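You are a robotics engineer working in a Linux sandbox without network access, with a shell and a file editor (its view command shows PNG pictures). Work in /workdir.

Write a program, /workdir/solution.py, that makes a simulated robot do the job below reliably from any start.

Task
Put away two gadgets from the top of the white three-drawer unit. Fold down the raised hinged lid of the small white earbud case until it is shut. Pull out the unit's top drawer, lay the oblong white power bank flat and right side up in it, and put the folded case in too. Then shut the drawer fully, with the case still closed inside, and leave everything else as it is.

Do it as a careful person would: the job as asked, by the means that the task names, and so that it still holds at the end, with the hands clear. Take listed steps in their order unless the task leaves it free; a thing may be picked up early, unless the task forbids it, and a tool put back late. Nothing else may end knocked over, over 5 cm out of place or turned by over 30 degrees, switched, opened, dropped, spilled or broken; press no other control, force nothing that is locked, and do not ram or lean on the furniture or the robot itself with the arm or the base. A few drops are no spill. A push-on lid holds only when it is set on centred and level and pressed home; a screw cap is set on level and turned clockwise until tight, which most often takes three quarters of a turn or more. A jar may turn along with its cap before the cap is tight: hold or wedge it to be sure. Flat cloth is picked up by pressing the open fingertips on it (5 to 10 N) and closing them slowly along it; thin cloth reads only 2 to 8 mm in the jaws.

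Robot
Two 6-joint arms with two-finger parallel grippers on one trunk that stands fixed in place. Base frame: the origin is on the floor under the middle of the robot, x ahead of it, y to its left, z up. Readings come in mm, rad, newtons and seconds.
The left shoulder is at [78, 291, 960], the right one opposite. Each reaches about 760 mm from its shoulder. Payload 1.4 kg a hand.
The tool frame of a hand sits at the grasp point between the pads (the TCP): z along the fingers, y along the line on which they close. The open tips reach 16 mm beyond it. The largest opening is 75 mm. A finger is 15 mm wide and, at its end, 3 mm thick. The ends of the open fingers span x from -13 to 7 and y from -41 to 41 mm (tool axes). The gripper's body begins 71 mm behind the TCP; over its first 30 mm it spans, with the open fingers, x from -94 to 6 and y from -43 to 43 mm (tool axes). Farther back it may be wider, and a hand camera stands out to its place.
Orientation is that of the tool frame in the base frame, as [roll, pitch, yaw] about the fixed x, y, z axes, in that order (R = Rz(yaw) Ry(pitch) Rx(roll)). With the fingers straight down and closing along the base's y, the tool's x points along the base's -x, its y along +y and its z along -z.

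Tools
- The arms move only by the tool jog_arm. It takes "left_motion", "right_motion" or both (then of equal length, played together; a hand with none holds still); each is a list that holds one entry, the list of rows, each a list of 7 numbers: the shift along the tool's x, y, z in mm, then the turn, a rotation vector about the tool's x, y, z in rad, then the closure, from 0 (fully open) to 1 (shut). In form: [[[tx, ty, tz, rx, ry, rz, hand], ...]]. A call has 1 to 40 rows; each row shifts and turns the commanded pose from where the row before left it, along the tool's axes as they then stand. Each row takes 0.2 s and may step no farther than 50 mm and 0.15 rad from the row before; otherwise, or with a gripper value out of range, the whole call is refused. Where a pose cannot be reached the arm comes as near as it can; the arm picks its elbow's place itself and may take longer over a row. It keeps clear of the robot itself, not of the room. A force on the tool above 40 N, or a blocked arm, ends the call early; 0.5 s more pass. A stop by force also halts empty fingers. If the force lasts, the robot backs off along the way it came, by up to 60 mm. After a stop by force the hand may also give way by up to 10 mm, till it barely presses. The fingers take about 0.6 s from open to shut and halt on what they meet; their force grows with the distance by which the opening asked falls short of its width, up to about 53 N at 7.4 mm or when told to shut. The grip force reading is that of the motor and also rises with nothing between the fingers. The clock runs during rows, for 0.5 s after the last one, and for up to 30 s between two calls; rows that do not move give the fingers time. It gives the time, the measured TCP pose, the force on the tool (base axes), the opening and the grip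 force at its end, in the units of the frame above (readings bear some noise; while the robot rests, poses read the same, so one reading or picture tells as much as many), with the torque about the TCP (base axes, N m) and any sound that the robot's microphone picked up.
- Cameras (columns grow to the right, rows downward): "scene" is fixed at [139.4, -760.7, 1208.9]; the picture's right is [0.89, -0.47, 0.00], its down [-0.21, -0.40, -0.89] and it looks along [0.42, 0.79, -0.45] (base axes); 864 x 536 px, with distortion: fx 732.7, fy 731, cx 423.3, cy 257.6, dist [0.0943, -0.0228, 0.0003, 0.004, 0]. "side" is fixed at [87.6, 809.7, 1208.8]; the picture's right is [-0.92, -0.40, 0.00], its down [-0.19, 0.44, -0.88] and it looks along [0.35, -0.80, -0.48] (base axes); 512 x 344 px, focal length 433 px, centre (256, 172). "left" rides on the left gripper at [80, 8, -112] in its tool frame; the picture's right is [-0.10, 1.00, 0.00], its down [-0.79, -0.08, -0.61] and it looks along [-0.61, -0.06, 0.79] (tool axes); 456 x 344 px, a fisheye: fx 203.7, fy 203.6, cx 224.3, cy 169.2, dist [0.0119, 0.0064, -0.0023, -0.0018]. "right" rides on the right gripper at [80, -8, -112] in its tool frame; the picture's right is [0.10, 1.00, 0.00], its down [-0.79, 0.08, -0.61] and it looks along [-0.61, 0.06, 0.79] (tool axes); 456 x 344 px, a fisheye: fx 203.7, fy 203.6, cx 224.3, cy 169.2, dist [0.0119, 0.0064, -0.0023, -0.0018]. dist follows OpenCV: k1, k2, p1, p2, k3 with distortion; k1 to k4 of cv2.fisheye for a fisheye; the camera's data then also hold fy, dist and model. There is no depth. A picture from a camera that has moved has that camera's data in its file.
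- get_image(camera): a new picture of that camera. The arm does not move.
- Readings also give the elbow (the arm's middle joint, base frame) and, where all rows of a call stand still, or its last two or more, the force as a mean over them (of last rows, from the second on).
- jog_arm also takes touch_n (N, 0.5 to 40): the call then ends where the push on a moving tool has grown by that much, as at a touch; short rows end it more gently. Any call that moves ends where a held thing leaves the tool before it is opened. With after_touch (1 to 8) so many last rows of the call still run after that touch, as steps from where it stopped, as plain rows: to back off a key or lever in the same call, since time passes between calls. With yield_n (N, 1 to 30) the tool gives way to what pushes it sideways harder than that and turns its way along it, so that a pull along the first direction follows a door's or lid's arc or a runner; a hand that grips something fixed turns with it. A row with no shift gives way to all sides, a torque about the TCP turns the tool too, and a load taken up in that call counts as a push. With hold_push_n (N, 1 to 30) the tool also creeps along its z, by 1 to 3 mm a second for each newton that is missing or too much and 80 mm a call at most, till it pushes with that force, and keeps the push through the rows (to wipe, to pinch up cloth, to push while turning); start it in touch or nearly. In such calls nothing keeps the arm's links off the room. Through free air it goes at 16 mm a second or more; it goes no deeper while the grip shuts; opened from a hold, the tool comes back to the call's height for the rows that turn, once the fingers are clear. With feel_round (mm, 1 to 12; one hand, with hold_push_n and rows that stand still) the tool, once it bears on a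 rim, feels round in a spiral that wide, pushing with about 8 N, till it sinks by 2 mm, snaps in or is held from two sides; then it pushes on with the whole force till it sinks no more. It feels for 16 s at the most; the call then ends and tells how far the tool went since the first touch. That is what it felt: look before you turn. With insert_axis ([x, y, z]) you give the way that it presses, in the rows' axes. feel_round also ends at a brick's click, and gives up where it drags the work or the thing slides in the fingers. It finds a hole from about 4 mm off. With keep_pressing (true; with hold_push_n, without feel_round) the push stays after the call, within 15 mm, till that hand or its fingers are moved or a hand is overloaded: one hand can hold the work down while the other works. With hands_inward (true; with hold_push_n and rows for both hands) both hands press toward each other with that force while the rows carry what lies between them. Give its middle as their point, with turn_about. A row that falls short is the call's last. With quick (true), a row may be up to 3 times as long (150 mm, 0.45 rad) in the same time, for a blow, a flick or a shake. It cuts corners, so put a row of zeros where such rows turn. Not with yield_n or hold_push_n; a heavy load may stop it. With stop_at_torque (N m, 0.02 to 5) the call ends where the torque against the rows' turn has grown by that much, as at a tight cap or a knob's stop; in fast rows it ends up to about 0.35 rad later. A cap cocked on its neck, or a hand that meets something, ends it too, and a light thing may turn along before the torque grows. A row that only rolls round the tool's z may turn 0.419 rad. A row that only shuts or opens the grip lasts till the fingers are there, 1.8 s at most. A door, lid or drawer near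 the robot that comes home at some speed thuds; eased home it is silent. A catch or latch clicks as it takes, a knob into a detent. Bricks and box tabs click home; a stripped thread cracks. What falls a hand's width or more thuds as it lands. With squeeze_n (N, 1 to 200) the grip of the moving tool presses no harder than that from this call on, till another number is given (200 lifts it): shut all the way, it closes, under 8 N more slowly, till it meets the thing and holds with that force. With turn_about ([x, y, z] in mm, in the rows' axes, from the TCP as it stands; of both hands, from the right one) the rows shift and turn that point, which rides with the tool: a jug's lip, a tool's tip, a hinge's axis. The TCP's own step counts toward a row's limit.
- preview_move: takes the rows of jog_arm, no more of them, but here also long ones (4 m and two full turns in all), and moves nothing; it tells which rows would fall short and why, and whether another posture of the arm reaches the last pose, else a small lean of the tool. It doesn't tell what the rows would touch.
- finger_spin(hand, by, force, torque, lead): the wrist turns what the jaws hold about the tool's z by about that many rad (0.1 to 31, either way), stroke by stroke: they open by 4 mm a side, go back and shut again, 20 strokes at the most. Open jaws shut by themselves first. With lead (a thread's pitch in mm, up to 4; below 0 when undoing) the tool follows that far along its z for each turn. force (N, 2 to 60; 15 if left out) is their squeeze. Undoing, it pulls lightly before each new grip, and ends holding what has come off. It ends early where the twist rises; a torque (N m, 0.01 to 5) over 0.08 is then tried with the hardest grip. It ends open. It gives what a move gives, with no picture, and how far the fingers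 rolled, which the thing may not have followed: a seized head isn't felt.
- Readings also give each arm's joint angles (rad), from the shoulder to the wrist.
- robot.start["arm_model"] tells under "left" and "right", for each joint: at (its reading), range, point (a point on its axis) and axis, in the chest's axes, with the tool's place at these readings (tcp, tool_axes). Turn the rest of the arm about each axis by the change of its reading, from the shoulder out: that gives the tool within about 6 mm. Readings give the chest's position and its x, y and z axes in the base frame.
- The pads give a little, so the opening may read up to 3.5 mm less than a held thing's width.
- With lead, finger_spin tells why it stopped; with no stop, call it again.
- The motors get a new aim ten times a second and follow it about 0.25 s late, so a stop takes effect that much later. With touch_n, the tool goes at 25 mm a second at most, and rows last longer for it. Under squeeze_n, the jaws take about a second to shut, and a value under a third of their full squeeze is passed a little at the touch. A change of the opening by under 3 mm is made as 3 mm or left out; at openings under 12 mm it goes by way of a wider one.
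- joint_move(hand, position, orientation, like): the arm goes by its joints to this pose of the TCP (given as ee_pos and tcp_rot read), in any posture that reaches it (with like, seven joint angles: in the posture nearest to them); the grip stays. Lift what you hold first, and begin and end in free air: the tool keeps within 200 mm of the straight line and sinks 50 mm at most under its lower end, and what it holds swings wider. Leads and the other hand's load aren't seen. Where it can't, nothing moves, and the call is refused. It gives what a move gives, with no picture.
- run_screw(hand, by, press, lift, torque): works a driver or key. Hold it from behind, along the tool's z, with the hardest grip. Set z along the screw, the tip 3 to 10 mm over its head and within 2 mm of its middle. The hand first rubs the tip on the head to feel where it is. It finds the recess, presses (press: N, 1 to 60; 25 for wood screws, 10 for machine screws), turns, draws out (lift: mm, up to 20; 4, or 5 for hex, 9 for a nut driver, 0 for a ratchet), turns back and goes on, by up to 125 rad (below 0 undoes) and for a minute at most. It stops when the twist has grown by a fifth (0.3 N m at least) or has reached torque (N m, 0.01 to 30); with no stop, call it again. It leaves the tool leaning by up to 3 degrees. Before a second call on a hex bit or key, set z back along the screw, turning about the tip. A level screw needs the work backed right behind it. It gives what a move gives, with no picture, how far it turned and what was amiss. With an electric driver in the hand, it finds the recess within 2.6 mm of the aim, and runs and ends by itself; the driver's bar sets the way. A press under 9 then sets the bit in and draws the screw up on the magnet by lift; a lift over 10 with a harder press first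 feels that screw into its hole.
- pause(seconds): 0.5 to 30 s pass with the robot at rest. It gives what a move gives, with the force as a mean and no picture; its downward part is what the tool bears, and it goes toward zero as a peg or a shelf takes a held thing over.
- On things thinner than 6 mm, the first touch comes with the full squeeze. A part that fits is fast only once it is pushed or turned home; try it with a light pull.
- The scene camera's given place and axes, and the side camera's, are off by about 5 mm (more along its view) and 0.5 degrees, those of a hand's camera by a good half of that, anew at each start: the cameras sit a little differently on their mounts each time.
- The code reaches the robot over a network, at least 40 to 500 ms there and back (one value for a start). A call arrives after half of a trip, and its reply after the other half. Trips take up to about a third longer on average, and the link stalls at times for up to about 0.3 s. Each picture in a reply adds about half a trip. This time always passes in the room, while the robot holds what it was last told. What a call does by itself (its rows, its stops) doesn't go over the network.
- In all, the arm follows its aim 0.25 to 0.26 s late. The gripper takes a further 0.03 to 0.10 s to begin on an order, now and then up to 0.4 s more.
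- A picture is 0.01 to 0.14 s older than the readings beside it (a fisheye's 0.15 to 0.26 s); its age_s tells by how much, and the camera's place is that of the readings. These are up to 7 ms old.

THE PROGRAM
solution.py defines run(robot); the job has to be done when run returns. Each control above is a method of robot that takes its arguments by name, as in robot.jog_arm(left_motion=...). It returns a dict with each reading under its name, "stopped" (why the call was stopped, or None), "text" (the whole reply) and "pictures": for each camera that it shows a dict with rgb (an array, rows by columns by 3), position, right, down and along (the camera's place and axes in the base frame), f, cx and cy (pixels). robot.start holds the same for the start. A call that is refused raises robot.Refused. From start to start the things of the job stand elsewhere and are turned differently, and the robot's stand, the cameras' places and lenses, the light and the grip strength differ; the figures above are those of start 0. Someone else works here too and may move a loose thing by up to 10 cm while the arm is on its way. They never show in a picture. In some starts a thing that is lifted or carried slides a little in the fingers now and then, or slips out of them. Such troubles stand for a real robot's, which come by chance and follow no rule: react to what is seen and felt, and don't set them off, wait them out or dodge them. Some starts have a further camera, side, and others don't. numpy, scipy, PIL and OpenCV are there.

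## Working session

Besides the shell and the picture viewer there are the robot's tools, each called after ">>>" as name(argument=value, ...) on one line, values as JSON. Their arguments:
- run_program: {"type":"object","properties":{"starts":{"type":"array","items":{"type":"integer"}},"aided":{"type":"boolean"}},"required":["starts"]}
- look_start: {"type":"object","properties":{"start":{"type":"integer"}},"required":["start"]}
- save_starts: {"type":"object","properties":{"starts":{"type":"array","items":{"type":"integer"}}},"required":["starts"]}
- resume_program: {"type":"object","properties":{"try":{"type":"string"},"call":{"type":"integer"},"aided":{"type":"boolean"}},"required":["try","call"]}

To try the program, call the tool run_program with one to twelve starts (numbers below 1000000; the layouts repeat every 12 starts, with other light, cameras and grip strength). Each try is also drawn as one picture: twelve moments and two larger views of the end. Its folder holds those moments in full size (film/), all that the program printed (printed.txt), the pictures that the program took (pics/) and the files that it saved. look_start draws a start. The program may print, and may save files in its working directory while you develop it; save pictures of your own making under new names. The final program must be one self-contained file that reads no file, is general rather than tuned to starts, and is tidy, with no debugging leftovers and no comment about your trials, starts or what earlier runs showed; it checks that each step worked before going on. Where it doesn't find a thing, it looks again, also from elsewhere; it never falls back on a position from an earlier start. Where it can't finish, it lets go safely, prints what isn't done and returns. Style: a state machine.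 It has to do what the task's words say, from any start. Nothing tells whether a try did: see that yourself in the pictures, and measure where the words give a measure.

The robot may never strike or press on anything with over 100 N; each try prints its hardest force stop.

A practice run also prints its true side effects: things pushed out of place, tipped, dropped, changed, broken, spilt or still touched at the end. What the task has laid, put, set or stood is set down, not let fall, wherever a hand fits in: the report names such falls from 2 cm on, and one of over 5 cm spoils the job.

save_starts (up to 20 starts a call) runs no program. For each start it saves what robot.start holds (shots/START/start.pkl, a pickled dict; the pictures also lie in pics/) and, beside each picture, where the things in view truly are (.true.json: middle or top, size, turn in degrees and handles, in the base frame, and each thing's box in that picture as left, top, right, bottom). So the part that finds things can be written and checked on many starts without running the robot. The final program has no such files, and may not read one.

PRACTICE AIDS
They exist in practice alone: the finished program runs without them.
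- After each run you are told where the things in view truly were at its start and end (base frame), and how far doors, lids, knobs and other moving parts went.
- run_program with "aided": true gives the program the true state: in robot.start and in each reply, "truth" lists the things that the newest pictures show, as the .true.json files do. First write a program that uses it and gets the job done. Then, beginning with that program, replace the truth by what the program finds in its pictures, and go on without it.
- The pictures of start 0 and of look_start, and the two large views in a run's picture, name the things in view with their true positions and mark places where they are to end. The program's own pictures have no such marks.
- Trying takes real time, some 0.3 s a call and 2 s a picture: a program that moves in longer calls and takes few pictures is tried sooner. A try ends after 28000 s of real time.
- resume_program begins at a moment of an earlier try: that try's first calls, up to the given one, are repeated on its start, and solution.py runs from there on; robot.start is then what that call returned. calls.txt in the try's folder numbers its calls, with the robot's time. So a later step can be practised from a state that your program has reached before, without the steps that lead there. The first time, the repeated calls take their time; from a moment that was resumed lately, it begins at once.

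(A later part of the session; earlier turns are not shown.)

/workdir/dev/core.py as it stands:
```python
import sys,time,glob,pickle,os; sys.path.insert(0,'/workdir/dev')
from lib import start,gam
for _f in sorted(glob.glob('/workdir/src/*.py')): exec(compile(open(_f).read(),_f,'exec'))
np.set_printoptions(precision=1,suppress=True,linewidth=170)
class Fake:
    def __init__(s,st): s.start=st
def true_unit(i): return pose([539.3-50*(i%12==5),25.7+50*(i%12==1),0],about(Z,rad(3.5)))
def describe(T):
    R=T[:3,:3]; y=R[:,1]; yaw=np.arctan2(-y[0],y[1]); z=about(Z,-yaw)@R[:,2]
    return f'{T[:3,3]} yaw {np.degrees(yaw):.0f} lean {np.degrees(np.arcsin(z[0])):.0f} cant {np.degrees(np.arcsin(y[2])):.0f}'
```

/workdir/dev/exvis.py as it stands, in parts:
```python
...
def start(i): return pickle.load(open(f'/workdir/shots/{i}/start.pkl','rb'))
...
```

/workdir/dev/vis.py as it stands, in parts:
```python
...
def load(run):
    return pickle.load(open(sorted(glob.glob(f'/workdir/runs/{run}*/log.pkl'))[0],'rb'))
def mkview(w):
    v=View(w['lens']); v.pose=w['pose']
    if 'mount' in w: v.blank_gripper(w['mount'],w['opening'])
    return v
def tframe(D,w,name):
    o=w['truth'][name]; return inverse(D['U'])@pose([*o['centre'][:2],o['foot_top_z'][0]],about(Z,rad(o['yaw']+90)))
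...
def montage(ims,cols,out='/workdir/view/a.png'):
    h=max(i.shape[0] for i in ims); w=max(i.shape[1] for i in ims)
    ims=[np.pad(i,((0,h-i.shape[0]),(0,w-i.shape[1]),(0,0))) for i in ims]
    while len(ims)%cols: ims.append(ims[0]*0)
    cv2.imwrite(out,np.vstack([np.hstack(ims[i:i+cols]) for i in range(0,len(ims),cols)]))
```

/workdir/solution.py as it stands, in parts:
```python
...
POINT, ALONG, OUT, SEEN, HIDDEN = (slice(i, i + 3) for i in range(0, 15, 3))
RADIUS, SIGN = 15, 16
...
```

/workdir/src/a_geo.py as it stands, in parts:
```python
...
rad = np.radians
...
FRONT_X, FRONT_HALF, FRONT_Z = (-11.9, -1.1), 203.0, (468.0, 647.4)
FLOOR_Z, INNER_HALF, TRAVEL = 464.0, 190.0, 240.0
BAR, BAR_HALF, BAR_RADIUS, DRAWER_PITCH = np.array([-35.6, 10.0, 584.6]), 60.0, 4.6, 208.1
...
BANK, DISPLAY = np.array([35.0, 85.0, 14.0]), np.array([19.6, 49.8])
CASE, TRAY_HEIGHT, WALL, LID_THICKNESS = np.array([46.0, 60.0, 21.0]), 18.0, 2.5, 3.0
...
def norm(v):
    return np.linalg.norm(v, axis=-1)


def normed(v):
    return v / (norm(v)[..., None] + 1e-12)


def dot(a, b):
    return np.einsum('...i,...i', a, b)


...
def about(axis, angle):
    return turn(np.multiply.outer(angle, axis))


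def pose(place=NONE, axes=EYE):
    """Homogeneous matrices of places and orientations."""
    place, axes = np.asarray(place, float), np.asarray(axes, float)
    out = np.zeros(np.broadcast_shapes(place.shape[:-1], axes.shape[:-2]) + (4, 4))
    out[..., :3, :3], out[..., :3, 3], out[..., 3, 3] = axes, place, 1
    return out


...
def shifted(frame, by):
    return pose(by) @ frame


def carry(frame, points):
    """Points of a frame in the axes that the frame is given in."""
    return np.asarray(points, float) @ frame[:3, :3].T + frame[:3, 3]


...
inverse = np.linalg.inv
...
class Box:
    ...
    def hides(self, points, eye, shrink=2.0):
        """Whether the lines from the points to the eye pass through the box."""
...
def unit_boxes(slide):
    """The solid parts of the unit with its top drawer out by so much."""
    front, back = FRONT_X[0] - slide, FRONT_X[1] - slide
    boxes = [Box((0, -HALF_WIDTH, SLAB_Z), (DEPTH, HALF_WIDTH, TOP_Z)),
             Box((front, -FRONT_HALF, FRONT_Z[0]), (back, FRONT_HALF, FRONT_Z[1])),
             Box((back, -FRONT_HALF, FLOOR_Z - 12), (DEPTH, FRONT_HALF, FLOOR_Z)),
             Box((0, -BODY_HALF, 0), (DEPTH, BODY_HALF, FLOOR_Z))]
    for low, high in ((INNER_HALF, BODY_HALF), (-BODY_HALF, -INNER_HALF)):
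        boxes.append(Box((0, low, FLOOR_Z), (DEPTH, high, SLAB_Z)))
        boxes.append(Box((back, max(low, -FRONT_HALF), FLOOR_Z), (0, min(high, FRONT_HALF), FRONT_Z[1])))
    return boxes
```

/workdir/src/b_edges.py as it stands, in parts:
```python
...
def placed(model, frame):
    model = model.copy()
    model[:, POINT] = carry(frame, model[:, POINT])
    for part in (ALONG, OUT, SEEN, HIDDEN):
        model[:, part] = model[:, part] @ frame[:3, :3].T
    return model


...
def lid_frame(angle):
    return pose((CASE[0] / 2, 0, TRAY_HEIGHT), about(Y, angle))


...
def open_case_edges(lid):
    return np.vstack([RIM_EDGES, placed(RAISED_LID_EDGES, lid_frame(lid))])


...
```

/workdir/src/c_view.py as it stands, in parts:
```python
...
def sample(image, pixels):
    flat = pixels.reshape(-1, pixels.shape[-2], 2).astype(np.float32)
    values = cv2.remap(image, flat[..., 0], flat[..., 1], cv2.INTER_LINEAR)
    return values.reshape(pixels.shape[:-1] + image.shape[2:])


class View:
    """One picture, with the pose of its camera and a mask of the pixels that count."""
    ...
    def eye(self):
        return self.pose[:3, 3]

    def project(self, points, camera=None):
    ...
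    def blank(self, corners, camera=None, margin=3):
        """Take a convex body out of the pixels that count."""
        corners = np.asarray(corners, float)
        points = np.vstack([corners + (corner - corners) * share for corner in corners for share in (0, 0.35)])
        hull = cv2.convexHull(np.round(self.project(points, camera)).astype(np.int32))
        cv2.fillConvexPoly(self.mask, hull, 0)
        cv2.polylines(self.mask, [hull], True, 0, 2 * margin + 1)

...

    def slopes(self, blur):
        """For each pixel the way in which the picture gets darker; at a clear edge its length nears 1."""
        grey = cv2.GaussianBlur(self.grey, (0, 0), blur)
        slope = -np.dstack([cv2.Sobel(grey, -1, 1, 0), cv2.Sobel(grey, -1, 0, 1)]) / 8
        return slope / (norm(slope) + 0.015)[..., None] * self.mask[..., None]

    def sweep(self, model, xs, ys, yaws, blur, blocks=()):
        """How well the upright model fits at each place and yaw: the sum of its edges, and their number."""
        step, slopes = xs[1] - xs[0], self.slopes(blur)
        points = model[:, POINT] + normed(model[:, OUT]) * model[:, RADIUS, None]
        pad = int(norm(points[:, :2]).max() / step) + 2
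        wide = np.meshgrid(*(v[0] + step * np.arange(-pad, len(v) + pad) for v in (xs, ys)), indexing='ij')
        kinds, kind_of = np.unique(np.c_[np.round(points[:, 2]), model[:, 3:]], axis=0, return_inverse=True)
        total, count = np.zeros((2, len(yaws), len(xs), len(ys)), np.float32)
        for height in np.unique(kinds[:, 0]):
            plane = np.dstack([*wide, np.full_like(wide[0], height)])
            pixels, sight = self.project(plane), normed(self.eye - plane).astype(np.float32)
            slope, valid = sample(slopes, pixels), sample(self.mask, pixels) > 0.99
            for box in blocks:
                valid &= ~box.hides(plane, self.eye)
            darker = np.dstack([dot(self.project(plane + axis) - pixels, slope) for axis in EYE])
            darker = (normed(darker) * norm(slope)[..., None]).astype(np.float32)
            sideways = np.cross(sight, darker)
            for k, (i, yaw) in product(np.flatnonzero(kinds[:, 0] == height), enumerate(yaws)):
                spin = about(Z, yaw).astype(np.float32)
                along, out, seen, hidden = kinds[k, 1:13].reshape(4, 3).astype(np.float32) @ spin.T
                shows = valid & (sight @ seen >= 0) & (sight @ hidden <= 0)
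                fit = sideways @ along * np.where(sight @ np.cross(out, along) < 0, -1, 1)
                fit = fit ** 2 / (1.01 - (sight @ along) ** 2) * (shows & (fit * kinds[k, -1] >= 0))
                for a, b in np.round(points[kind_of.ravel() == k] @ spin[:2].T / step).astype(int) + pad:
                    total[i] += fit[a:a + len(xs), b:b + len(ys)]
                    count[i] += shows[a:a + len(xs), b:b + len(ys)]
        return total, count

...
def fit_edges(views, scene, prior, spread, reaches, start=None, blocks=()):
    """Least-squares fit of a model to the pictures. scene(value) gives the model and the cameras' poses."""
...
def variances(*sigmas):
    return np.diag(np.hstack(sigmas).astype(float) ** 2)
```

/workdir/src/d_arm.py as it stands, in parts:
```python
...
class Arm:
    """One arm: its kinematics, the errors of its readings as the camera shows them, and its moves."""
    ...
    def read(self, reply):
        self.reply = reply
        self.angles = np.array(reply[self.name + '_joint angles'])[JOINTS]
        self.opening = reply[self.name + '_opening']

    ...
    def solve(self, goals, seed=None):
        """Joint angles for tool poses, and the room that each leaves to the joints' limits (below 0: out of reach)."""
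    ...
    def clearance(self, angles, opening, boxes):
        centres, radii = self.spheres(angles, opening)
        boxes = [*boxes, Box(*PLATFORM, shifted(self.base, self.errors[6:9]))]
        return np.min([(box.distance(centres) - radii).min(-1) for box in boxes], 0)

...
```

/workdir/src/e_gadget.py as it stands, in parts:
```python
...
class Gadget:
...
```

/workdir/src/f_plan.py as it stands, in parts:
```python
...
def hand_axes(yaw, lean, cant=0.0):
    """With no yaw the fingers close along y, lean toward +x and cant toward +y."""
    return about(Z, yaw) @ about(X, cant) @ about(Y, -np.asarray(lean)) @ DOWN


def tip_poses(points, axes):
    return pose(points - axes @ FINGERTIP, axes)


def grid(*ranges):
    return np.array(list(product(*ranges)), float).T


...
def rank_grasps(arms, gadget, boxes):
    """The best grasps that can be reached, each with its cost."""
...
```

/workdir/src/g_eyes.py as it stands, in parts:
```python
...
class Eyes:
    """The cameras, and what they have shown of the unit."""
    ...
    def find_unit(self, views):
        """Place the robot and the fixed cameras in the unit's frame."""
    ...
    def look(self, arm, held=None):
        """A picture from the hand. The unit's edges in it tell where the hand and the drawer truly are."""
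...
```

```bash
cd /workdir; cat > dev/t_sweep.py <<'E'
exec(open('/workdir/dev/vis.py').read())
from collections import defaultdict
def sweep(self, model, xs, ys, yaws, blur, blocks, P):
        step = xs[1] - xs[0]
        grey = cv2.GaussianBlur(self.grey, (0, 0), blur*P['b'])
        slope = -np.dstack([cv2.Sobel(grey, -1, 1, 0), cv2.Sobel(grey, -1, 0, 1)]) / 8
        mag=norm(slope)
        slopes=slope / (mag*P['m'] + P['e'] + P['a']*cv2.GaussianBlur(np.minimum(mag,P['c']),(0,0),blur*P['w']))[..., None] * self.mask[..., None]
        points = model[:, POINT] + normed(model[:, OUT]) * model[:, RADIUS, None]
        pad = int(norm(points[:, :2]).max() / step) + 2
        wide = np.meshgrid(*(v[0] + step * np.arange(-pad, len(v) + pad) for v in (xs, ys)), indexing='ij')
        kinds, kind_of = np.unique(np.c_[np.round(points[:, 2]), model[:, 3:]], axis=0, return_inverse=True)
        total, count = np.zeros((2, len(yaws), len(xs), len(ys)), np.float32)
        for height in np.unique(kinds[:, 0]):
            plane = np.dstack([*wide, np.full_like(wide[0], height)])
            pixels, sight = self.project(plane), normed(self.eye - plane).astype(np.float32)
            slope, valid = sample(slopes, pixels), sample(self.mask, pixels) > 0.99
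            for box in blocks:
                valid &= ~box.hides(plane, self.eye)
            darker = np.dstack([dot(self.project(plane + axis) - pixels, slope) for axis in EYE])
            darker = normed(darker).astype(np.float32); E=norm(slope)**P['q']
            sideways = np.cross(sight, darker)
            for k, (i, yaw) in product(np.flatnonzero(kinds[:, 0] == height), enumerate(yaws)):
                spin = about(Z, yaw).astype(np.float32)
                along, out, seen, hidden = kinds[k, 1:13].reshape(4, 3).astype(np.float32) @ spin.T
                shows = valid & (sight @ seen >= 0) & (sight @ hidden <= 0)
                fit = sideways @ along * np.where(sight @ np.cross(out, along) < 0, -1, 1)
                c2=fit ** 2 / (1.01 - (sight @ along) ** 2) * (fit * kinds[k, -1] >= 0)
                fit = E*(c2**P['p'] - P['l']*(2 if kinds[k,-1]==0 else 1)) * shows
                for a, b in np.round(points[kind_of.ravel() == k] @ spin[:2].T / step).astype(int) + pad:
                    total[i] += fit[a:a + len(xs), b:b + len(ys)]
                    count[i] += shows[a:a + len(xs), b:b + len(ys)]
        return total, count
C=[]
for run in ['007_start1','007_start3','007_start4','007_start6','007_start5']:
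    D=load(run); seen=set()
    for w in D['views']:
        v=mkview(w); B=unit_boxes(w['slide'])
        if 'mount' in w and v.eye[2]<880: continue
        for name in('white power bank','earbud case'):
            o=w['truth'][name]
            if o['tilt']>1 or min(abs(o['foot_top_z'][0]-700),abs(o['foot_top_z'][0]-464))>1: continue
            F=tframe(D,w,name); bank=name[0]=='w'; lid=w['truth']['earbud case lid']['now']
            M=BANK_EDGES if bank else SHUT_CASE_EDGES if lid<3 else open_case_edges(rad(lid))
            top=F[2,3]>600; op=not bank and lid>=3; kind='bank' if bank else 'open' if op else 'shut'
            if not top and (w['slide']<100 or kind=='shut'): continue
            f=fit_edges([v],lambda x:(placed(M,F@pose((*x[:2],0),about(Z,x[2]))),[v.pose]),np.zeros(3),variances(3,3,.05),(4,3,2,2),blocks=B)
            if f.counts.sum()<25 or f.share<.4 or (kind,w['cam'],top) in seen: continue
            seen.add((kind,w['cam'],top)); C.append((kind,v,B,M,F,top,w['slide']))
print(len(C))
base=dict(b=1,m=1,e=.015,a=0,c=1,w=8,q=2,p=1,l=0)
for ch in eval(sys.argv[1]):
    P={**base,**ch}; R=defaultdict(list)
    for kind,v,B,M,F,top,sl in C:
            xs=np.arange(0,221,3.) if top else np.arange(-sl,30,3.); ys=np.arange(-210,211,3.); yaws=rad(np.arange(0,360 if kind=='open' else 180,6))
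            res=norm(F[:3,3]-v.eye)/v.lens['f']
            tot,cnt=sweep(v,placed(M,pose(Z*F[2,3])),xs,ys,yaws,1.5/res,B,P); S=tot/(cnt+15)
            near=(np.hypot(xs[:,None]-F[0,3],ys-F[1,3])<8)[None]&(np.abs(np.sin(yaws-np.arctan2(F[1,0],F[0,0])))<.2)[:,None,None]
            far=np.broadcast_to((np.hypot(xs[:,None]-F[0,3],ys-F[1,3])>20)[None],S.shape)
            R[kind].append(S[near].max()/S[far].max())
    print(ch,*[f'{k} {np.percentile(r,[0,20,50])*100}' for k,r in R.items()],flush=True)
E
(python3 dev/t_sweep.py "[{},dict(l=.25),dict(p=4),dict(p=4,l=.14),dict(p=4,l=.14,e=.005),dict(p=8,l=.1,e=.005)]" > /tmp/a.txt &  python3 dev/t_sweep.py "[dict(a=2,e=.005),dict(a=2,e=.005,p=4,l=.14),dict(a=2,e=.005,p=4,l=.14,w=4),dict(a=4,e=.003,p=4,l=.14,w=4,c=.04),dict(p=4,l=.25,e=.005),dict(p=4,l=.14,e=.005,b=.6)]" > /tmp/b.txt; wait); cat /tmp/a.txt /tmp/b.txt
```

```text
66
{} open [73.6 83.8 90.5] bank [ 62.  123.8 138.2] shut [ 94.1 106.5 118.6]
{'l': 0.25} open [70.9 87.6 92.6] bank [ 48.  130.9 149.2] shut [ 93.4 107.1 126.8]
{'p': 4} open [67.6 82.5 96.6] bank [ 44.8 129.1 144.2] shut [ 92.7 112.9 119.6]
{'p': 4, 'l': 0.14} open [64.3 83.8 97.9] bank [ 27.7 125.2 149.3] shut [ 91.8 114.1 124.4]
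{'p': 4, 'l': 0.14, 'e': 0.005} open [ 68.6  87.5 102.4] bank [ 34.  123.6 152.1] shut [104.5 121.8 140.5]
{'p': 8, 'l': 0.1, 'e': 0.005} open [ 59.8  84.4 102.3] bank [ 30.4 121.1 148. ] shut [ 96.3 119.9 132.5]
66
{'a': 2, 'e': 0.005} open [ 76.   90.9 102.5] bank [ 52.7 105.  146.4] shut [ 81.4 100.6 132.1]
{'a': 2, 'e': 0.005, 'p': 4, 'l': 0.14} open [ 60.7  92.2 107.8] bank [ 20.3  98.3 147.4] shut [ 78.4  98.7 133.2]
{'a': 2, 'e': 0.005, 'p': 4, 'l': 0.14, 'w': 4} open [ 73.2  93.  109.3] bank [ 22.9 116.4 139.1] shut [ 85.5 123.2 151.3]
{'a': 4, 'e': 0.003, 'p': 4, 'l': 0.14, 'w': 4, 'c': 0.04} open [29.8 44.7 51.5] bank [ 16.7  91.8 121.7] shut [33.  52.7 60.4]
{'p': 4, 'l': 0.25, 'e': 0.005} open [ 51.9  82.  105.1] bank [  8.4 125.7 155.7] shut [105.4 125.3 144.9]
{'p': 4, 'l': 0.14, 'e': 0.005, 'b': 0.6} open [ 73.2  85.5 103.4] bank [ 38.6 122.2 156.5] shut [104.8 125.1 141.7]
```

```bash
cd /workdir; python3 - <<'E'
s=open('dev/t_sweep.py').read()
s=s.replace("fit = E*(c2**P['p'] - P['l']*(2 if kinds[k,-1]==0 else 1)) * shows","fit = E*(c2**P['p'] - P['l']*(2 if kinds[k,-1]==0 else 1)) * shows\n                if not along.any(): fit=-P['pl']*E*valid; shows=0*shows")
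s=s.replace("            tot,cnt=sweep(v,placed(M,","""            if kind=='bank': pl=[(x,y,14) for x in(-3,3) for y in np.linspace(-18,18,6)]
            else: pl=carry(lid_frame(rad(100)*(kind=='open')),[(x,y,3*(kind=='shut')) for x in(-37,-23,-10) for y in np.linspace(-21,21,4)])
            M=np.vstack([M,np.c_[pl,np.zeros((12,14))]])
            tot,cnt=sweep(v,placed(M,""")
s=s.replace("            if not top and","            if not bank: v=mkview(w); v.blank(carry(tframe(D,w,'white power bank'),Gadget('',BANK).corners),margin=0)\n            if not top and")
s=s.replace("l=0)","l=0,pl=0)").replace("f.share<.4","f.share<.5")
open('dev/t_sweep.py','w').write(s)
E
(python3 dev/t_sweep.py "[dict(p=4,l=.14,e=.005),dict(p=4,l=.14,e=.005,pl=1),dict(p=4,l=.14,e=.005,pl=2),dict(p=2,l=0,e=.005,pl=2)]" > /tmp/a.txt &  python3 dev/t_sweep.py "[dict(p=1,l=0,e=.015,pl=2),dict(p=2,l=0,e=.008,pl=3),dict(p=2,l=.1,e=.008,pl=2),dict(p=2,l=.1,e=.005,pl=1.5,a=1,w=4)]" > /tmp/b.txt; wait); cat /tmp/a.txt /tmp/b.txt
```

```text
61
{'p': 4, 'l': 0.14, 'e': 0.005} open [ 68.6  97.  107.1] bank [ 98.  129.2 157.3] shut [104.5 122.5 140.5]
{'p': 4, 'l': 0.14, 'e': 0.005, 'pl': 1} open [52.9 73.6 94.2] bank [ 52.9  96.2 145. ] shut [ 89.2 118.6 160.1]
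{'p': 4, 'l': 0.14, 'e': 0.005, 'pl': 2} open [12.6 48.3 60.8] bank [-22.1  39.3 113.7] shut [ 31.1 100.  146.3]
{'p': 2, 'l': 0, 'e': 0.005, 'pl': 2} open [65.4 76.9 87.1] bank [ 32.7  71.7 130.5] shut [ 76.2 107.5 149.7]
61
{'p': 1, 'l': 0, 'e': 0.015, 'pl': 2} open [71.9 88.3 96.6] bank [ 41.1  85.7 140.8] shut [ 71.9 110.3 136.9]
{'p': 2, 'l': 0, 'e': 0.008, 'pl': 3} open [53.8 66.6 76.2] bank [ -9.3  32.8 105.3] shut [ 33.2  99.5 144.2]
{'p': 2, 'l': 0.1, 'e': 0.008, 'pl': 2} open [60.5 72.9 89. ] bank [ 18.8  61.5 123.5] shut [ 61.9 112.  152.9]
{'p': 2, 'l': 0.1, 'e': 0.005, 'pl': 1.5, 'a': 1, 'w': 4} open [ 76.3  89.8 109.6] bank [ 56.9 120.6 141.6] shut [ 76.4 121.8 158.4]
```

```bash
cd /workdir; python3 - <<'E'
s=open('dev/t_sweep.py').read()
s=s.replace("        points = model[:, POINT] + normed","""        if P['mode']:
            d=normed(slope); idx=np.dstack(np.indices(mag.shape)[::-1])
            if P['mode']=='nms':
                ed=(mag>=sample(mag,idx+d))&(mag>=sample(mag,idx-d))&(mag>P['t'])
                dist,lab=cv2.distanceTransformWithLabels((~ed).astype(np.uint8),cv2.DIST_L2,5,labelType=cv2.DIST_LABEL_PIXEL)
                val=(slope/(mag+P['e'])[...,None])[ed]
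                slopes=(val[lab-1]*(np.exp(-.5*(dist/blur/P['s'])**2)*self.mask)[...,None]).astype(np.float32)
            else:
                r=P['s']*blur; side=[dot(sample(slope,idx+k*r*d),d) for k in(-1,1)]
                m=np.maximum(mag-np.maximum((side[0]+side[1])/2,0),0) if P['mode']=='mean' else np.maximum(mag-np.maximum(np.maximum(*side),0),0)
                slopes=(d*(m/(m+P['e'])*self.mask)[...,None]).astype(np.float32)
        points = model[:, POINT] + normed""")
s=s.replace("pl=0)","pl=0,mode=None,s=2,t=.003)")
open('dev/t_sweep.py','w').write(s)
E
(python3 dev/t_sweep.py "[dict(mode='nms',b=.4,p=2,e=.005,s=2),dict(mode='nms',b=.4,p=4,l=.14,e=.005,s=2),dict(mode='nms',b=.4,p=4,l=.14,e=.005,s=1.4),dict(mode='nms',b=.4,p=4,l=.14,e=.005,s=2,pl=1),dict(mode='nms',b=.4,p=4,l=.14,e=.01,s=2,pl=.5)]" > /tmp/a.txt &  python3 dev/t_sweep.py "[dict(mode='mean',b=.7,p=4,l=.14,e=.005,s=2.5),dict(mode='max',b=.7,p=4,l=.14,e=.003,s=2.5),dict(mode='max',b=.7,p=4,l=.14,e=.003,s=2.5,pl=1),dict(mode='max',b=.7,p=2,e=.003,s=3),dict(mode='mean',b=.7,p=4,l=.14,e=.005,s=2.5,pl=1)]" > /tmp/b.txt; wait); cat /tmp/a.txt /tmp/b.txt
```

```text
61
{'mode': 'nms', 'b': 0.4, 'p': 2, 'e': 0.005, 's': 2} open [ 91.  112.2 123.9] bank [ 81.7 123.4 141.1] shut [ 90.  134.4 152.4]
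{'mode': 'nms', 'b': 0.4, 'p': 4, 'l': 0.14, 'e': 0.005, 's': 2} open [ 77.3 112.9 119.9] bank [ 82.5 125.7 144.2] shut [ 82.7 136.4 159.4]
{'mode': 'nms', 'b': 0.4, 'p': 4, 'l': 0.14, 'e': 0.005, 's': 1.4} open [ 77.1 103.3 120.4] bank [ 78.4 120.6 137.9] shut [ 84.5 135.  152.2]
{'mode': 'nms', 'b': 0.4, 'p': 4, 'l': 0.14, 'e': 0.005, 's': 2, 'pl': 1} open [ 77.9  96.6 104.3] bank [ 67.6 127.9 148.1] shut [ 68.2 132.8 170.2]
{'mode': 'nms', 'b': 0.4, 'p': 4, 'l': 0.14, 'e': 0.01, 's': 2, 'pl': 0.5} open [ 77.2 111.5 114.4] bank [ 80.5 131.7 153. ] shut [ 72.2 130.9 155.5]
61
{'mode': 'mean', 'b': 0.7, 'p': 4, 'l': 0.14, 'e': 0.005, 's': 2.5} open [ 76.9 110.3 118.4] bank [102.  135.7 158.3] shut [ 73.1 118.3 130.8]
{'mode': 'max', 'b': 0.7, 'p': 4, 'l': 0.14, 'e': 0.003, 's': 2.5} open [ 94.8  97.3 112.2] bank [ 82.1 113.7 134.1] shut [ 66.6 116.3 131.7]
{'mode': 'max', 'b': 0.7, 'p': 4, 'l': 0.14, 'e': 0.003, 's': 2.5, 'pl': 1} open [ 83.8  92.5 108.2] bank [ 70.9 115.1 138.3] shut [ 58.1 113.5 141.1]
{'mode': 'max', 'b': 0.7, 'p': 2, 'e': 0.003, 's': 3} open [ 98.6 110.1 122.2] bank [ 92.9 123.4 141.8] shut [ 76.1 125.7 145.8]
{'mode': 'mean', 'b': 0.7, 'p': 4, 'l': 0.14, 'e': 0.005, 's': 2.5, 'pl': 1} open [ 76.5 103.2 117.2] bank [ 65.7 139.6 175.9] shut [ 64.6 125.9 142.2]
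```

```bash
cd /workdir; cat > dev/t_x.py <<'E'
exec(open('/workdir/dev/core.py').read())
r=Fake(start(5)); arms=[Arm(r,n) for n in('left','right')]; U=true_unit(5)
for a in arms: a.base=inverse(U)
print(np.degrees(arms[0].limits).T)
# where can the hand be, with a given lean, low in the drawer?
for slide in (155,175):
  boxes=unit_boxes(slide)
  for arm in arms:
    for lean in (0,15,25,35,45):
        x,y,yaw=grid(-slide/2+np.array([-20,-10,0,10,20]),np.arange(-140,141,20),rad(np.arange(-180,180,7.5)))
        P=tip_poses(np.c_[x,y,np.full_like(x,FLOOR_Z+3)],hand_axes(yaw,rad(lean)))
        out=[]
        for op in (75,66):
            g=[]
            for h in (0,65,130,195,270):
                q,room=arm.solve(shifted(P,Z*h)); g.append(np.where(room>.04,arm.clearance(q,op,boxes),-99))
            g=np.min(g,0); k=g.argmax(); out.append(f'op {op}: {g[k]:.0f} at {x[k]:.0f},{y[k]:.0f} yaw {np.degrees(yaw[k]):.0f} n10 {(g>10).sum()} y {y[g>10].min(initial=999):.0f}..{y[g>10].max(initial=-999):.0f}')
        print(slide,arm.name,lean,*out,sep=' | ')
case=Gadget('case',CASE,pose([44.8,-68,700],about(Z,rad(-4))))
for c,k in rank_grasps(arms,case,unit_boxes(155)): print(round(c,1),k.arm.name,describe(k.hold))
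E
python3 dev/t_x.py
```

```text
[[-148.  -88.    2.  -88.    2. -118.]
 [ 173.  118.  175.   88.  178.  118.]]
155 | left | 0 | op 75: 4 at -88,20 yaw -90 n10 0 y 999..-999 | op 66: 4 at -88,20 yaw -90 n10 0 y 999..-999
155 | left | 15 | op 75: 6 at -88,-60 yaw -68 n10 0 y 999..-999 | op 66: 6 at -88,-60 yaw -68 n10 0 y 999..-999
155 | left | 25 | op 75: 7 at -88,-100 yaw -90 n10 0 y 999..-999 | op 66: 10 at -88,-80 yaw -82 n10 0 y 999..-999
155 | left | 35 | op 75: 10 at -78,-20 yaw -75 n10 6 y -120..-20 | op 66: 15 at -78,-100 yaw -75 n10 11 y -120..-20
155 | left | 45 | op 75: 11 at -78,-80 yaw -82 n10 4 y -140..-80 | op 66: 11 at -88,-140 yaw -90 n10 6 y -140..-80
155 | right | 0 | op 75: -1 at -98,-20 yaw -82 n10 0 y 999..-999 | op 66: 3 at -98,-60 yaw 82 n10 0 y 999..-999
155 | right | 15 | op 75: 0 at -88,20 yaw 68 n10 0 y 999..-999 | op 66: 3 at -98,0 yaw 90 n10 0 y 999..-999
155 | right | 25 | op 75: 6 at -78,60 yaw 68 n10 0 y 999..-999 | op 66: 8 at -88,40 yaw 75 n10 0 y 999..-999
155 | right | 35 | op 75: 10 at -78,60 yaw 75 n10 3 y 60..100 | op 66: 14 at -78,100 yaw 75 n10 6 y 60..100
155 | right | 45 | op 75: 11 at -78,120 yaw 82 n10 2 y 100..120 | op 66: 11 at -78,120 yaw 82 n10 2 y 100..120
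175 | left | 0 | op 75: 14 at -98,20 yaw -90 n10 6 y 20..60 | op 66: 14 at -98,20 yaw -90 n10 24 y 0..60
175 | left | 15 | op 75: 16 at -98,-60 yaw -75 n10 23 y -60..20 | op 66: 16 at -98,-60 yaw -68 n10 48 y -80..40
175 | left | 25 | op 75: 18 at -98,-100 yaw -90 n10 44 y -100..100 | op 66: 20 at -98,-100 yaw -82 n10 51 y -100..100
175 | left | 35 | op 75: 20 at -88,-40 yaw -75 n10 67 y -140..120 | op 66: 25 at -88,-100 yaw -75 n10 88 y -140..120
175 | left | 45 | op 75: 18 at -98,-140 yaw -90 n10 51 y -140..140 | op 66: 18 at -98,-140 yaw -90 n10 65 y -140..140
175 | right | 0 | op 75: 11 at -98,-40 yaw 90 n10 1 y -40..-40 | op 66: 14 at -108,-40 yaw 82 n10 9 y -60..-40
175 | right | 15 | op 75: 11 at -98,20 yaw 68 n10 5 y 20..20 | op 66: 13 at -108,20 yaw 90 n10 25 y -40..40
175 | right | 25 | op 75: 15 at -98,40 yaw 82 n10 31 y -100..80 | op 66: 19 at -98,80 yaw 82 n10 37 y -100..80
175 | right | 35 | op 75: 20 at -88,60 yaw 75 n10 59 y -120..120 | op 66: 24 at -88,100 yaw 75 n10 76 y -120..120
175 | right | 45 | op 75: 18 at -98,120 yaw 90 n10 40 y -140..140 | op 66: 18 at -98,120 yaw 90 n10 52 y -140..140
0.2 right [-1.7  0.  19.4] yaw -0 lean 20 cant 0
0.3 right [-3.1  0.  19.2] yaw -0 lean 25 cant 0
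0.3 right [-1.7 -0.2 19.4] yaw 6 lean 20 cant 0
0.4 right [-8.6  0.  19.4] yaw -0 lean 20 cant 0
0.5 left [-5.9  0.  18.4] yaw -0 lean 35 cant 0
0.6 left [-5.9 -0.6 18.4] yaw 6 lean 35 cant 0
0.6 left [-7.2  0.  17.8] yaw -0 lean 40 cant 0
0.6 left [-12.8   0.   18.4] yaw -0 lean 35 cant 0
```

```bash
cd /workdir; cat > dev/t_x.py <<'E'
exec(open('/workdir/dev/vis.py').read())
ims=[]
for run,call,cam,pt,r in(('007_start5',55,'scene',(0,-190,640),60),('007_start5',49,'left',(0,-60,640),110),('007_start4',54,'scene',(0,190,640),50),('007_start6',50,'left',(0,-60,640),110)):
    D=load(run); w=[w for w in D['views'] if w['call']==call and w['cam']==cam][0]; v=mkview(w); s=w['slide']; k=600/(2*r)
    c=v.project(np.array([pt])-X*s)[0]
    im=cv2.resize(cv2.getRectSubPix(gam(np.ascontiguousarray(v.lens['rgb'][...,::-1])),(2*r,2*r),tuple(map(float,c))),(600,600),interpolation=cv2.INTER_CUBIC)
    for x,z,col in((-11.9,647.4,(0,255,0)),(-1.1,647.4,(0,255,255)),(-1.1,464,(0,0,255))):
        for p in v.project(np.array([(x-s,y,z) for y in np.arange(-200,201,20.)])): cv2.circle(im,tuple(np.round((p-c)*k+299.5).astype(int)),1,col,-1)
    ims.append(im)
montage(ims,2)
E
python3 dev/t_x.py
```

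```text
(no output)
```

View /workdir/view/a.png

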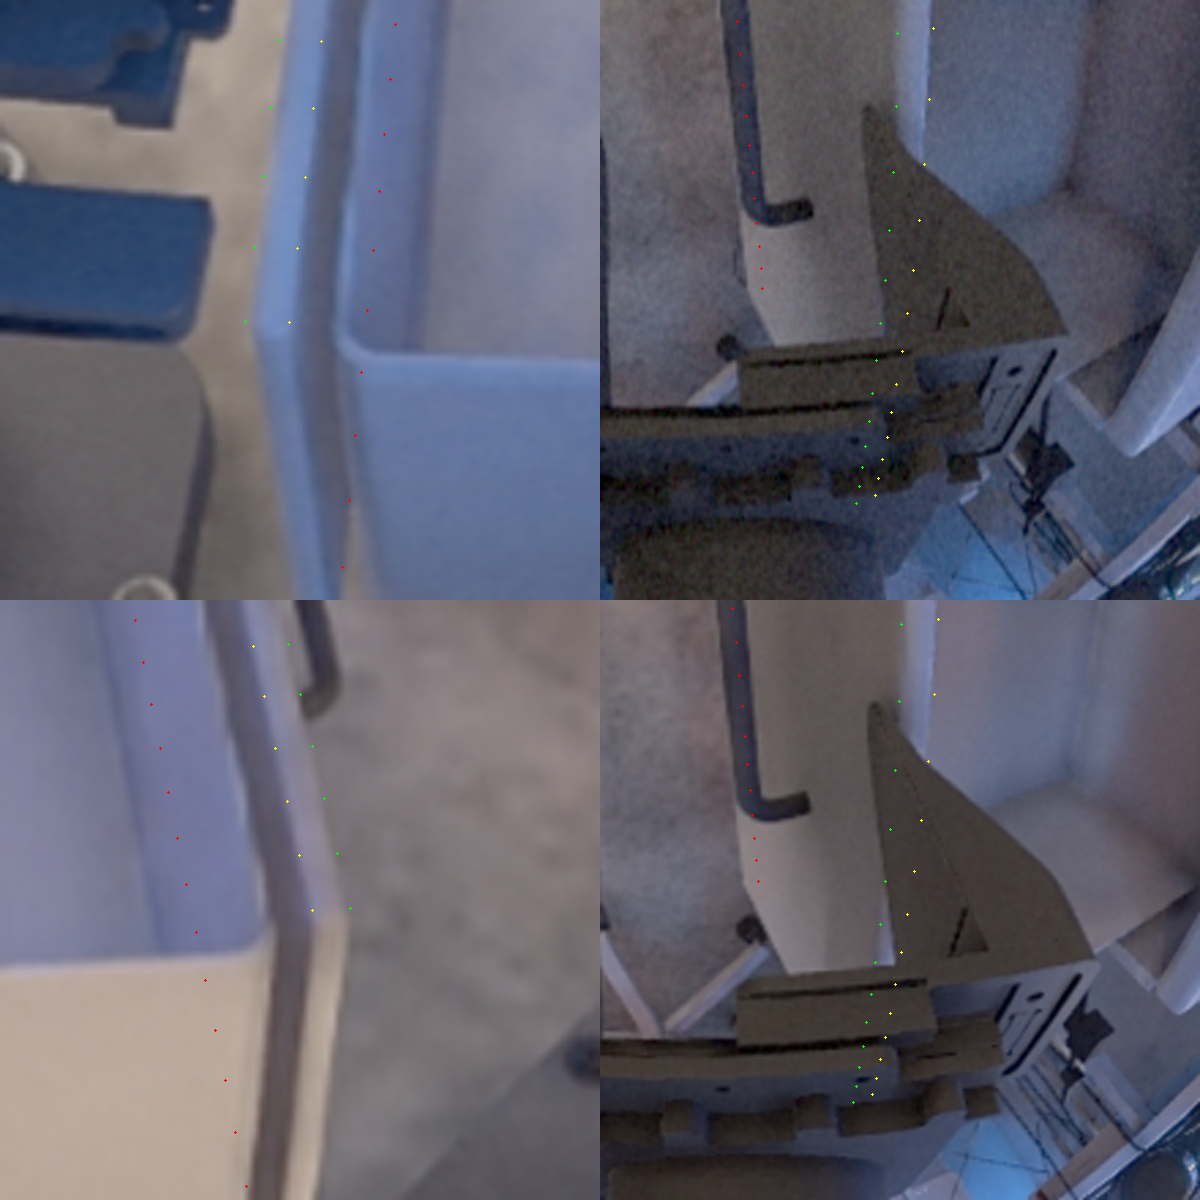

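```bash
cd /workdir; cat > dev/t_x.py <<'E'
exec(open('/workdir/dev/vis.py').read())
from scipy.optimize import least_squares
V=[]
for run,call,cam,pt,r in(('007_start5',55,'scene',(0,-190,640),60),('007_start4',54,'scene',(0,190,640),50)):
    D=load(run); w=[w for w in D['views'] if w['call']==call and w['cam']==cam][0]; v=mkview(w); s=w['truth']['white unit top drawer']['now']; k=600/(2*r)
    c=v.project(np.array([pt])-X*w['slide'])[0]; V.append((v,s,lambda p,c=c,k=k:(np.array(p)-299.5)/k+c)); print(v.eye,s,w['slide'])
(a,sa,fa),(b,sb,fb)=V
def res(x): return np.r_[a.project(np.array([[x[0]-sa,-x[1],x[2]]]))[0]-fa((341,355)),b.project(np.array([[x[0]-sb,x[1],x[2]]]))[0]-fb((272,358))]
r=least_squares(res,[10,190,630]); print('rim corner',r.x,r.fun)
def res(x): return np.r_[a.project(np.array([[x[0]-sa,-x[1],x[2]]]))[0]-fa((275,332)),b.project(np.array([[x[0]-sb,x[1],x[2]]]))[0]-fb((329,320))]
r=least_squares(res,[10,190,630]); print('panel corner',r.x,r.fun)
for v,s,f,p in((a,sa,fa,(418,300)),(b,sb,fb,(140,250))):
    r=least_squares(lambda x:v.project(np.array([[x[0]-s,x[1],464]]))[0]-f(p),[10,0]); print('floor',r.x)
E
python3 dev/t_x.py
```

```text
[ -49.5 -631.  1476.4] 153.2 153.5904052712427
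[   3.1  983.  1631. ] 209.4 209.4309348529017
rim corner [  8.8 195.9 622.5] [-0.5  0.1 -0.7 -0.1]
panel corner [ -5.2 201.8 645.2] [-0.3  0.1 -0.4 -0.1]
floor [ 13.5 -96.2]
floor [12.3 24.3]
```

```bash
cd /workdir; cat > dev/ed.py <<'E'
def sub(f,a,b,n=1):
    f='/workdir/'+f; s=open(f).read(); assert s.count(a)>=1,(f,a); open(f,'w').write(s.replace(a,b) if n==0 else s.replace(a,b,n))
def block(f,a,b,new):
    f='/workdir/'+f; s=open(f).read(); i=s.index(a); j=s.index(b,i+1) if b else len(s); open(f,'w').write(s[:i]+new+s[j:])
E
cp -r src /tmp/src_old; python3 - <<'E'
exec(open('/workdir/dev/ed.py').read())
f='src/c_view.py'
block(f,"    def slopes(self","    def sweep(",'''    def slopes(self, blur):
        """For each pixel the way in which the picture gets darker across the nearest edge, if that is near and clear."""
        grey = cv2.GaussianBlur(self.grey, (0, 0), 0.5 * blur)
        slope = -np.dstack([cv2.Sobel(grey, -1, 1, 0), cv2.Sobel(grey, -1, 0, 1)]) / 8
        size, way, pixels = norm(slope), normed(slope), np.dstack(np.indices(grey.shape)[::-1])
        crest = size >= np.maximum(np.maximum(sample(size, pixels + way), sample(size, pixels - way)), 0.003)
        distance, nearest = cv2.distanceTransformWithLabels(np.uint8(~crest), cv2.DIST_L2, 5, labelType=cv2.DIST_LABEL_PIXEL)
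        fading = np.exp(-0.125 * (distance / blur) ** 2) * self.mask
        return (slope / (size + 0.005)[..., None])[crest][nearest - 1] * fading[..., None]

''')
sub(f,"""            darker = (normed(darker) * norm(slope)[..., None]).astype(np.float32)
            sideways = np.cross(sight, darker)""","""            sideways, strength = np.cross(sight, normed(darker).astype(np.float32)), dot(slope, slope)""")
sub(f,"fit = fit ** 2 / (1.01 - (sight @ along) ** 2) * (shows & (fit * kinds[k, -1] >= 0))","fit = strength * (fit ** 2 / (1.01 - (sight @ along) ** 2)) ** 2 * (shows & (fit * kinds[k, -1] >= 0))")
f='src/a_geo.py'
sub(f,"FLOOR_Z, INNER_HALF, TRAVEL = 464.0, 190.0, 240.0","FLOOR_Z, TUB_X, TUB_Z, INNER_HALF = 464.0, 13.0, 622.0, 190.0")
sub(f,"""             Box((back, -FRONT_HALF, FLOOR_Z - 12)""","""             Box((back, -FRONT_HALF, FLOOR_Z), (TUB_X - slide, FRONT_HALF, TUB_Z)),
             Box((back, -FRONT_HALF, FLOOR_Z - 12)""")
sub(f,"min(high, FRONT_HALF), FRONT_Z[1])))","min(high, FRONT_HALF), TUB_Z)))")
E
cat dev/t_look.py; cat dev/t_log.py | head -30
```

```text
exec(open('/workdir/dev/core.py').read())
for i in (0,1,2,3,5,7):
    st=start(i); r=Fake(st); r.pause=lambda **k:st; r.get_image=lambda camera:st
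    arms=[Arm(r,n) for n in('left','right')]; e=Eyes(r,arms); t=time.time()
    e.find_unit({n:View(st['pictures'][n]) for n in('scene','side')}); print(i,inverse(arms[0].base)[:3,3],round(e.slide,1),round(time.time()-t,1))
    for a in arms:
        t=time.time(); b=a.pose
        try: v=e.look(a)
        except Trouble as x: print(x); continue
        print('  ',a.name,round(v.fit.share,2),v.fit.count,a.pose[:3,3]-b[:3,3],np.degrees(a.errors[:6]),a.errors[6:12],a.mount_errors[0][:3],np.degrees(a.mount_errors[0][3:]),round(e.slide,1),round(time.time()-t,1))
exec(open('/workdir/dev/core.py').read())
D=pickle.load(open(glob.glob(f'/workdir/runs/{sys.argv[1]}*/log.pkl')[0],'rb')); a,b=int(sys.argv[2]),int(sys.argv[3])
st=D['start']; P=lambda r,h:pose(r[h+'_ee_pos'],Rotation.from_euler('xyz',r[h+'_tcp_rot']).as_matrix())
cmd={h:P(st,h) for h in('left','right')}; arms={h:Arm(Fake(st),h) for h in cmd}
for i,(n,k,r) in enumerate(D['log'],1):
    if n!='jog_arm': continue
    h='left' if 'left_motion' in k else 'right'; rows=k[h+'_motion'][0]
    for w in rows: cmd[h]=cmd[h]@nudge(np.array(w))
    A=arms[h]; A.read(r); q=A.solve(cmd[h][None],A.angles)[0][0]
    if a<=i<=b: print(i,h,r['t'],len(rows),'cmd',cmd[h][:3,3],'lag',P(r,h)[:3,3]-cmd[h][:3,3],'fk-read',A.pose[:3,3]-P(r,h)[:3,3],'q',(A.angles*1000).round(),'qlag',((q-A.angles)*1000).round(),'F',r[h+'_force'],r[h+'_opening'],r['stopped'] or '',[l for l in r['text'].split('\n') if ':' not in l or 'short' in l])
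    if r['stopped']: cmd[h]=P(r,h)
```

```bash
cd /workdir; cat > dev/t_unit.py <<'E'
exec(open('/workdir/dev/core.py').read())
ids=sorted(int(d) for d in os.listdir('/workdir/shots'))[int(sys.argv[1])::2]
for i in ids:
    st=start(i); r=Fake(st); r.pause=lambda **k:st; r.get_image=lambda camera:st; out=f'{i}'
    for cams in(('scene',),('scene','side')):
        arms=[Arm(r,n) for n in('left','right')]; e=Eyes(r,arms); t=time.time()
        try: e.find_unit({n:View(st['pictures'][n]) for n in cams}); d=inverse(true_unit(i))@inverse(arms[0].base); out+=f' | {d[:2,3]} {np.degrees(d[1,0]):.1f} s{e.slide:.0f}'
        except Trouble as x: out+=' | FAIL'
    for a in arms:
        try: v=e.look(a); out+=f' | {v.fit.share:.2f}'
        except Trouble as x: out+=' | FAIL'
    print(out,flush=True)
E
time (python3 dev/t_unit.py 0 > /tmp/a.txt & python3 dev/t_unit.py 1 > /tmp/b.txt; wait); cat /tmp/a.txt /tmp/b.txt
```

```text
0 | [-5.2 -4.3] 0.2 s12 | [-3.3 -2.3] 0.1 s12 | 0.80 | 0.74
2 | [ 0.4 -9. ] -0.4 s12 | [ 2.1 -2.8] -0.1 s12 | 0.72 | 0.76
4 | [ 5.4 -2.8] -0.0 s12 | [ 1.6 -2.9] -0.1 s12 | 0.76 | 0.69
6 | [-5.1 -6.1] -0.3 s12 | [-0.2 -3. ] -0.0 s12 | 0.80 | 0.76
8 | [-9.1  0.2] -0.5 s12 | [-0.8  1.4] -0.0 s12 | 0.63 | 0.74
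10 | [-12.    1.2] 0.3 s11 | [-6.1 -1.8] 0.0 s12 | 0.73 | 0.79
12 | [9.4 0.9] 0.4 s12 | [-1.8  1.6] 0.1 s12 | 0.70 | 0.69
14 | [3.  3.5] -0.0 s12 | [0.6 0.3] -0.1 s12 | 0.79 | 0.77
16 | [ 1.  -3.9] 0.0 s13 | [ 1.3 -2.9] 0.1 s13 | 0.80 | 0.74
18 | [-2.5 -6.1] -0.2 s12 | [-0.4 -2.3] 0.0 s12 | 0.62 | 0.75
20 | [ 1.  -6.1] 0.3 s11 | [ 0.5 -2.3] 0.2 s12 | 0.66 | 0.78
22 | [4.1 1.3] 0.1 s12 | [4.3 3.4] 0.1 s12 | 0.83 | 0.71
100 | [ 6.1 -5.1] -0.4 s12 | [ 2.4 -3.3] -0.1 s12 | 0.80 | 0.75
5002 | [-2.5  3. ] 0.1 s13 | [-2.4  1.7] 0.1 s12 | 0.81 | 0.62
123456 | [-6.2  0.8] 0.4 s12 | [-2.  -3.5] 0.1 s12 | 0.71 | 0.71
999999 | [-0.3 -0. ] -0.0 s13 | [2.6 1. ] 0.0 s13 | 0.79 | 0.81
1 | [ 1.  -7.9] 0.2 s12 | [-2.5 -1.9] 0.1 s12 | 0.82 | 0.69
3 | [ 5.5 -6.1] 0.1 s12 | [ 0.7 -5.7] -0.1 s12 | 0.84 | 0.72
5 | [-1.2  5.9] -0.2 s12 | [-2.9  4.2] -0.0 s12 | 0.81 | 0.76
7 | [ 4.3 -5.6] 0.1 s12 | [ 5.7 -4.9] 0.2 s12 | 0.82 | 0.79
9 | [ 1.1 11.4] 0.5 s13 | [3.3 6.1] 0.3 s12 | 0.78 | 0.75
11 | [-2.4 -0.8] 0.3 s12 | [ 2.8 -2.1] -0.1 s12 | 0.71 | 0.69
13 | [-0.8 -5.4] -0.1 s12 | [ 1.1 -0.9] 0.0 s12 | 0.81 | 0.80
15 | [ 4.4 -5.5] -0.6 s12 | [ 4.7 -1.2] -0.4 s12 | 0.76 | 0.77
17 | [ 3.8 -0.3] 0.4 s13 | [1.7 1.1] 0.2 s12 | 0.72 | 0.76
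19 | [ 1.5 -8.9] -0.0 s12 | [-0.6 -7.8] -0.1 s12 | 0.72 | 0.71
21 | [18.9  7.2] 0.5 s13 | [11.3  4.2] 0.4 s12 | 0.73 | 0.64
23 | [-2.   0.4] -0.0 s12 | [-1.8 -2.3] -0.1 s12 | 0.77 | 0.66
1001 | [ 3.4 -0.6] 0.2 s12 | [-0.9 -2.4] 0.0 s12 | 0.78 | 0.79
31337 | [-0.  -6.5] -0.2 s12 | [ 3.5 -0.5] -0.0 s12 | 0.65 | 0.64
424242 | [-11.9  -8.2] -0.3 s12 | [-4.2 -4.6] -0.1 s12 | 0.85 | 0.77
real	0m29.813s
user	0m56.208s
sys	0m1.720s
```

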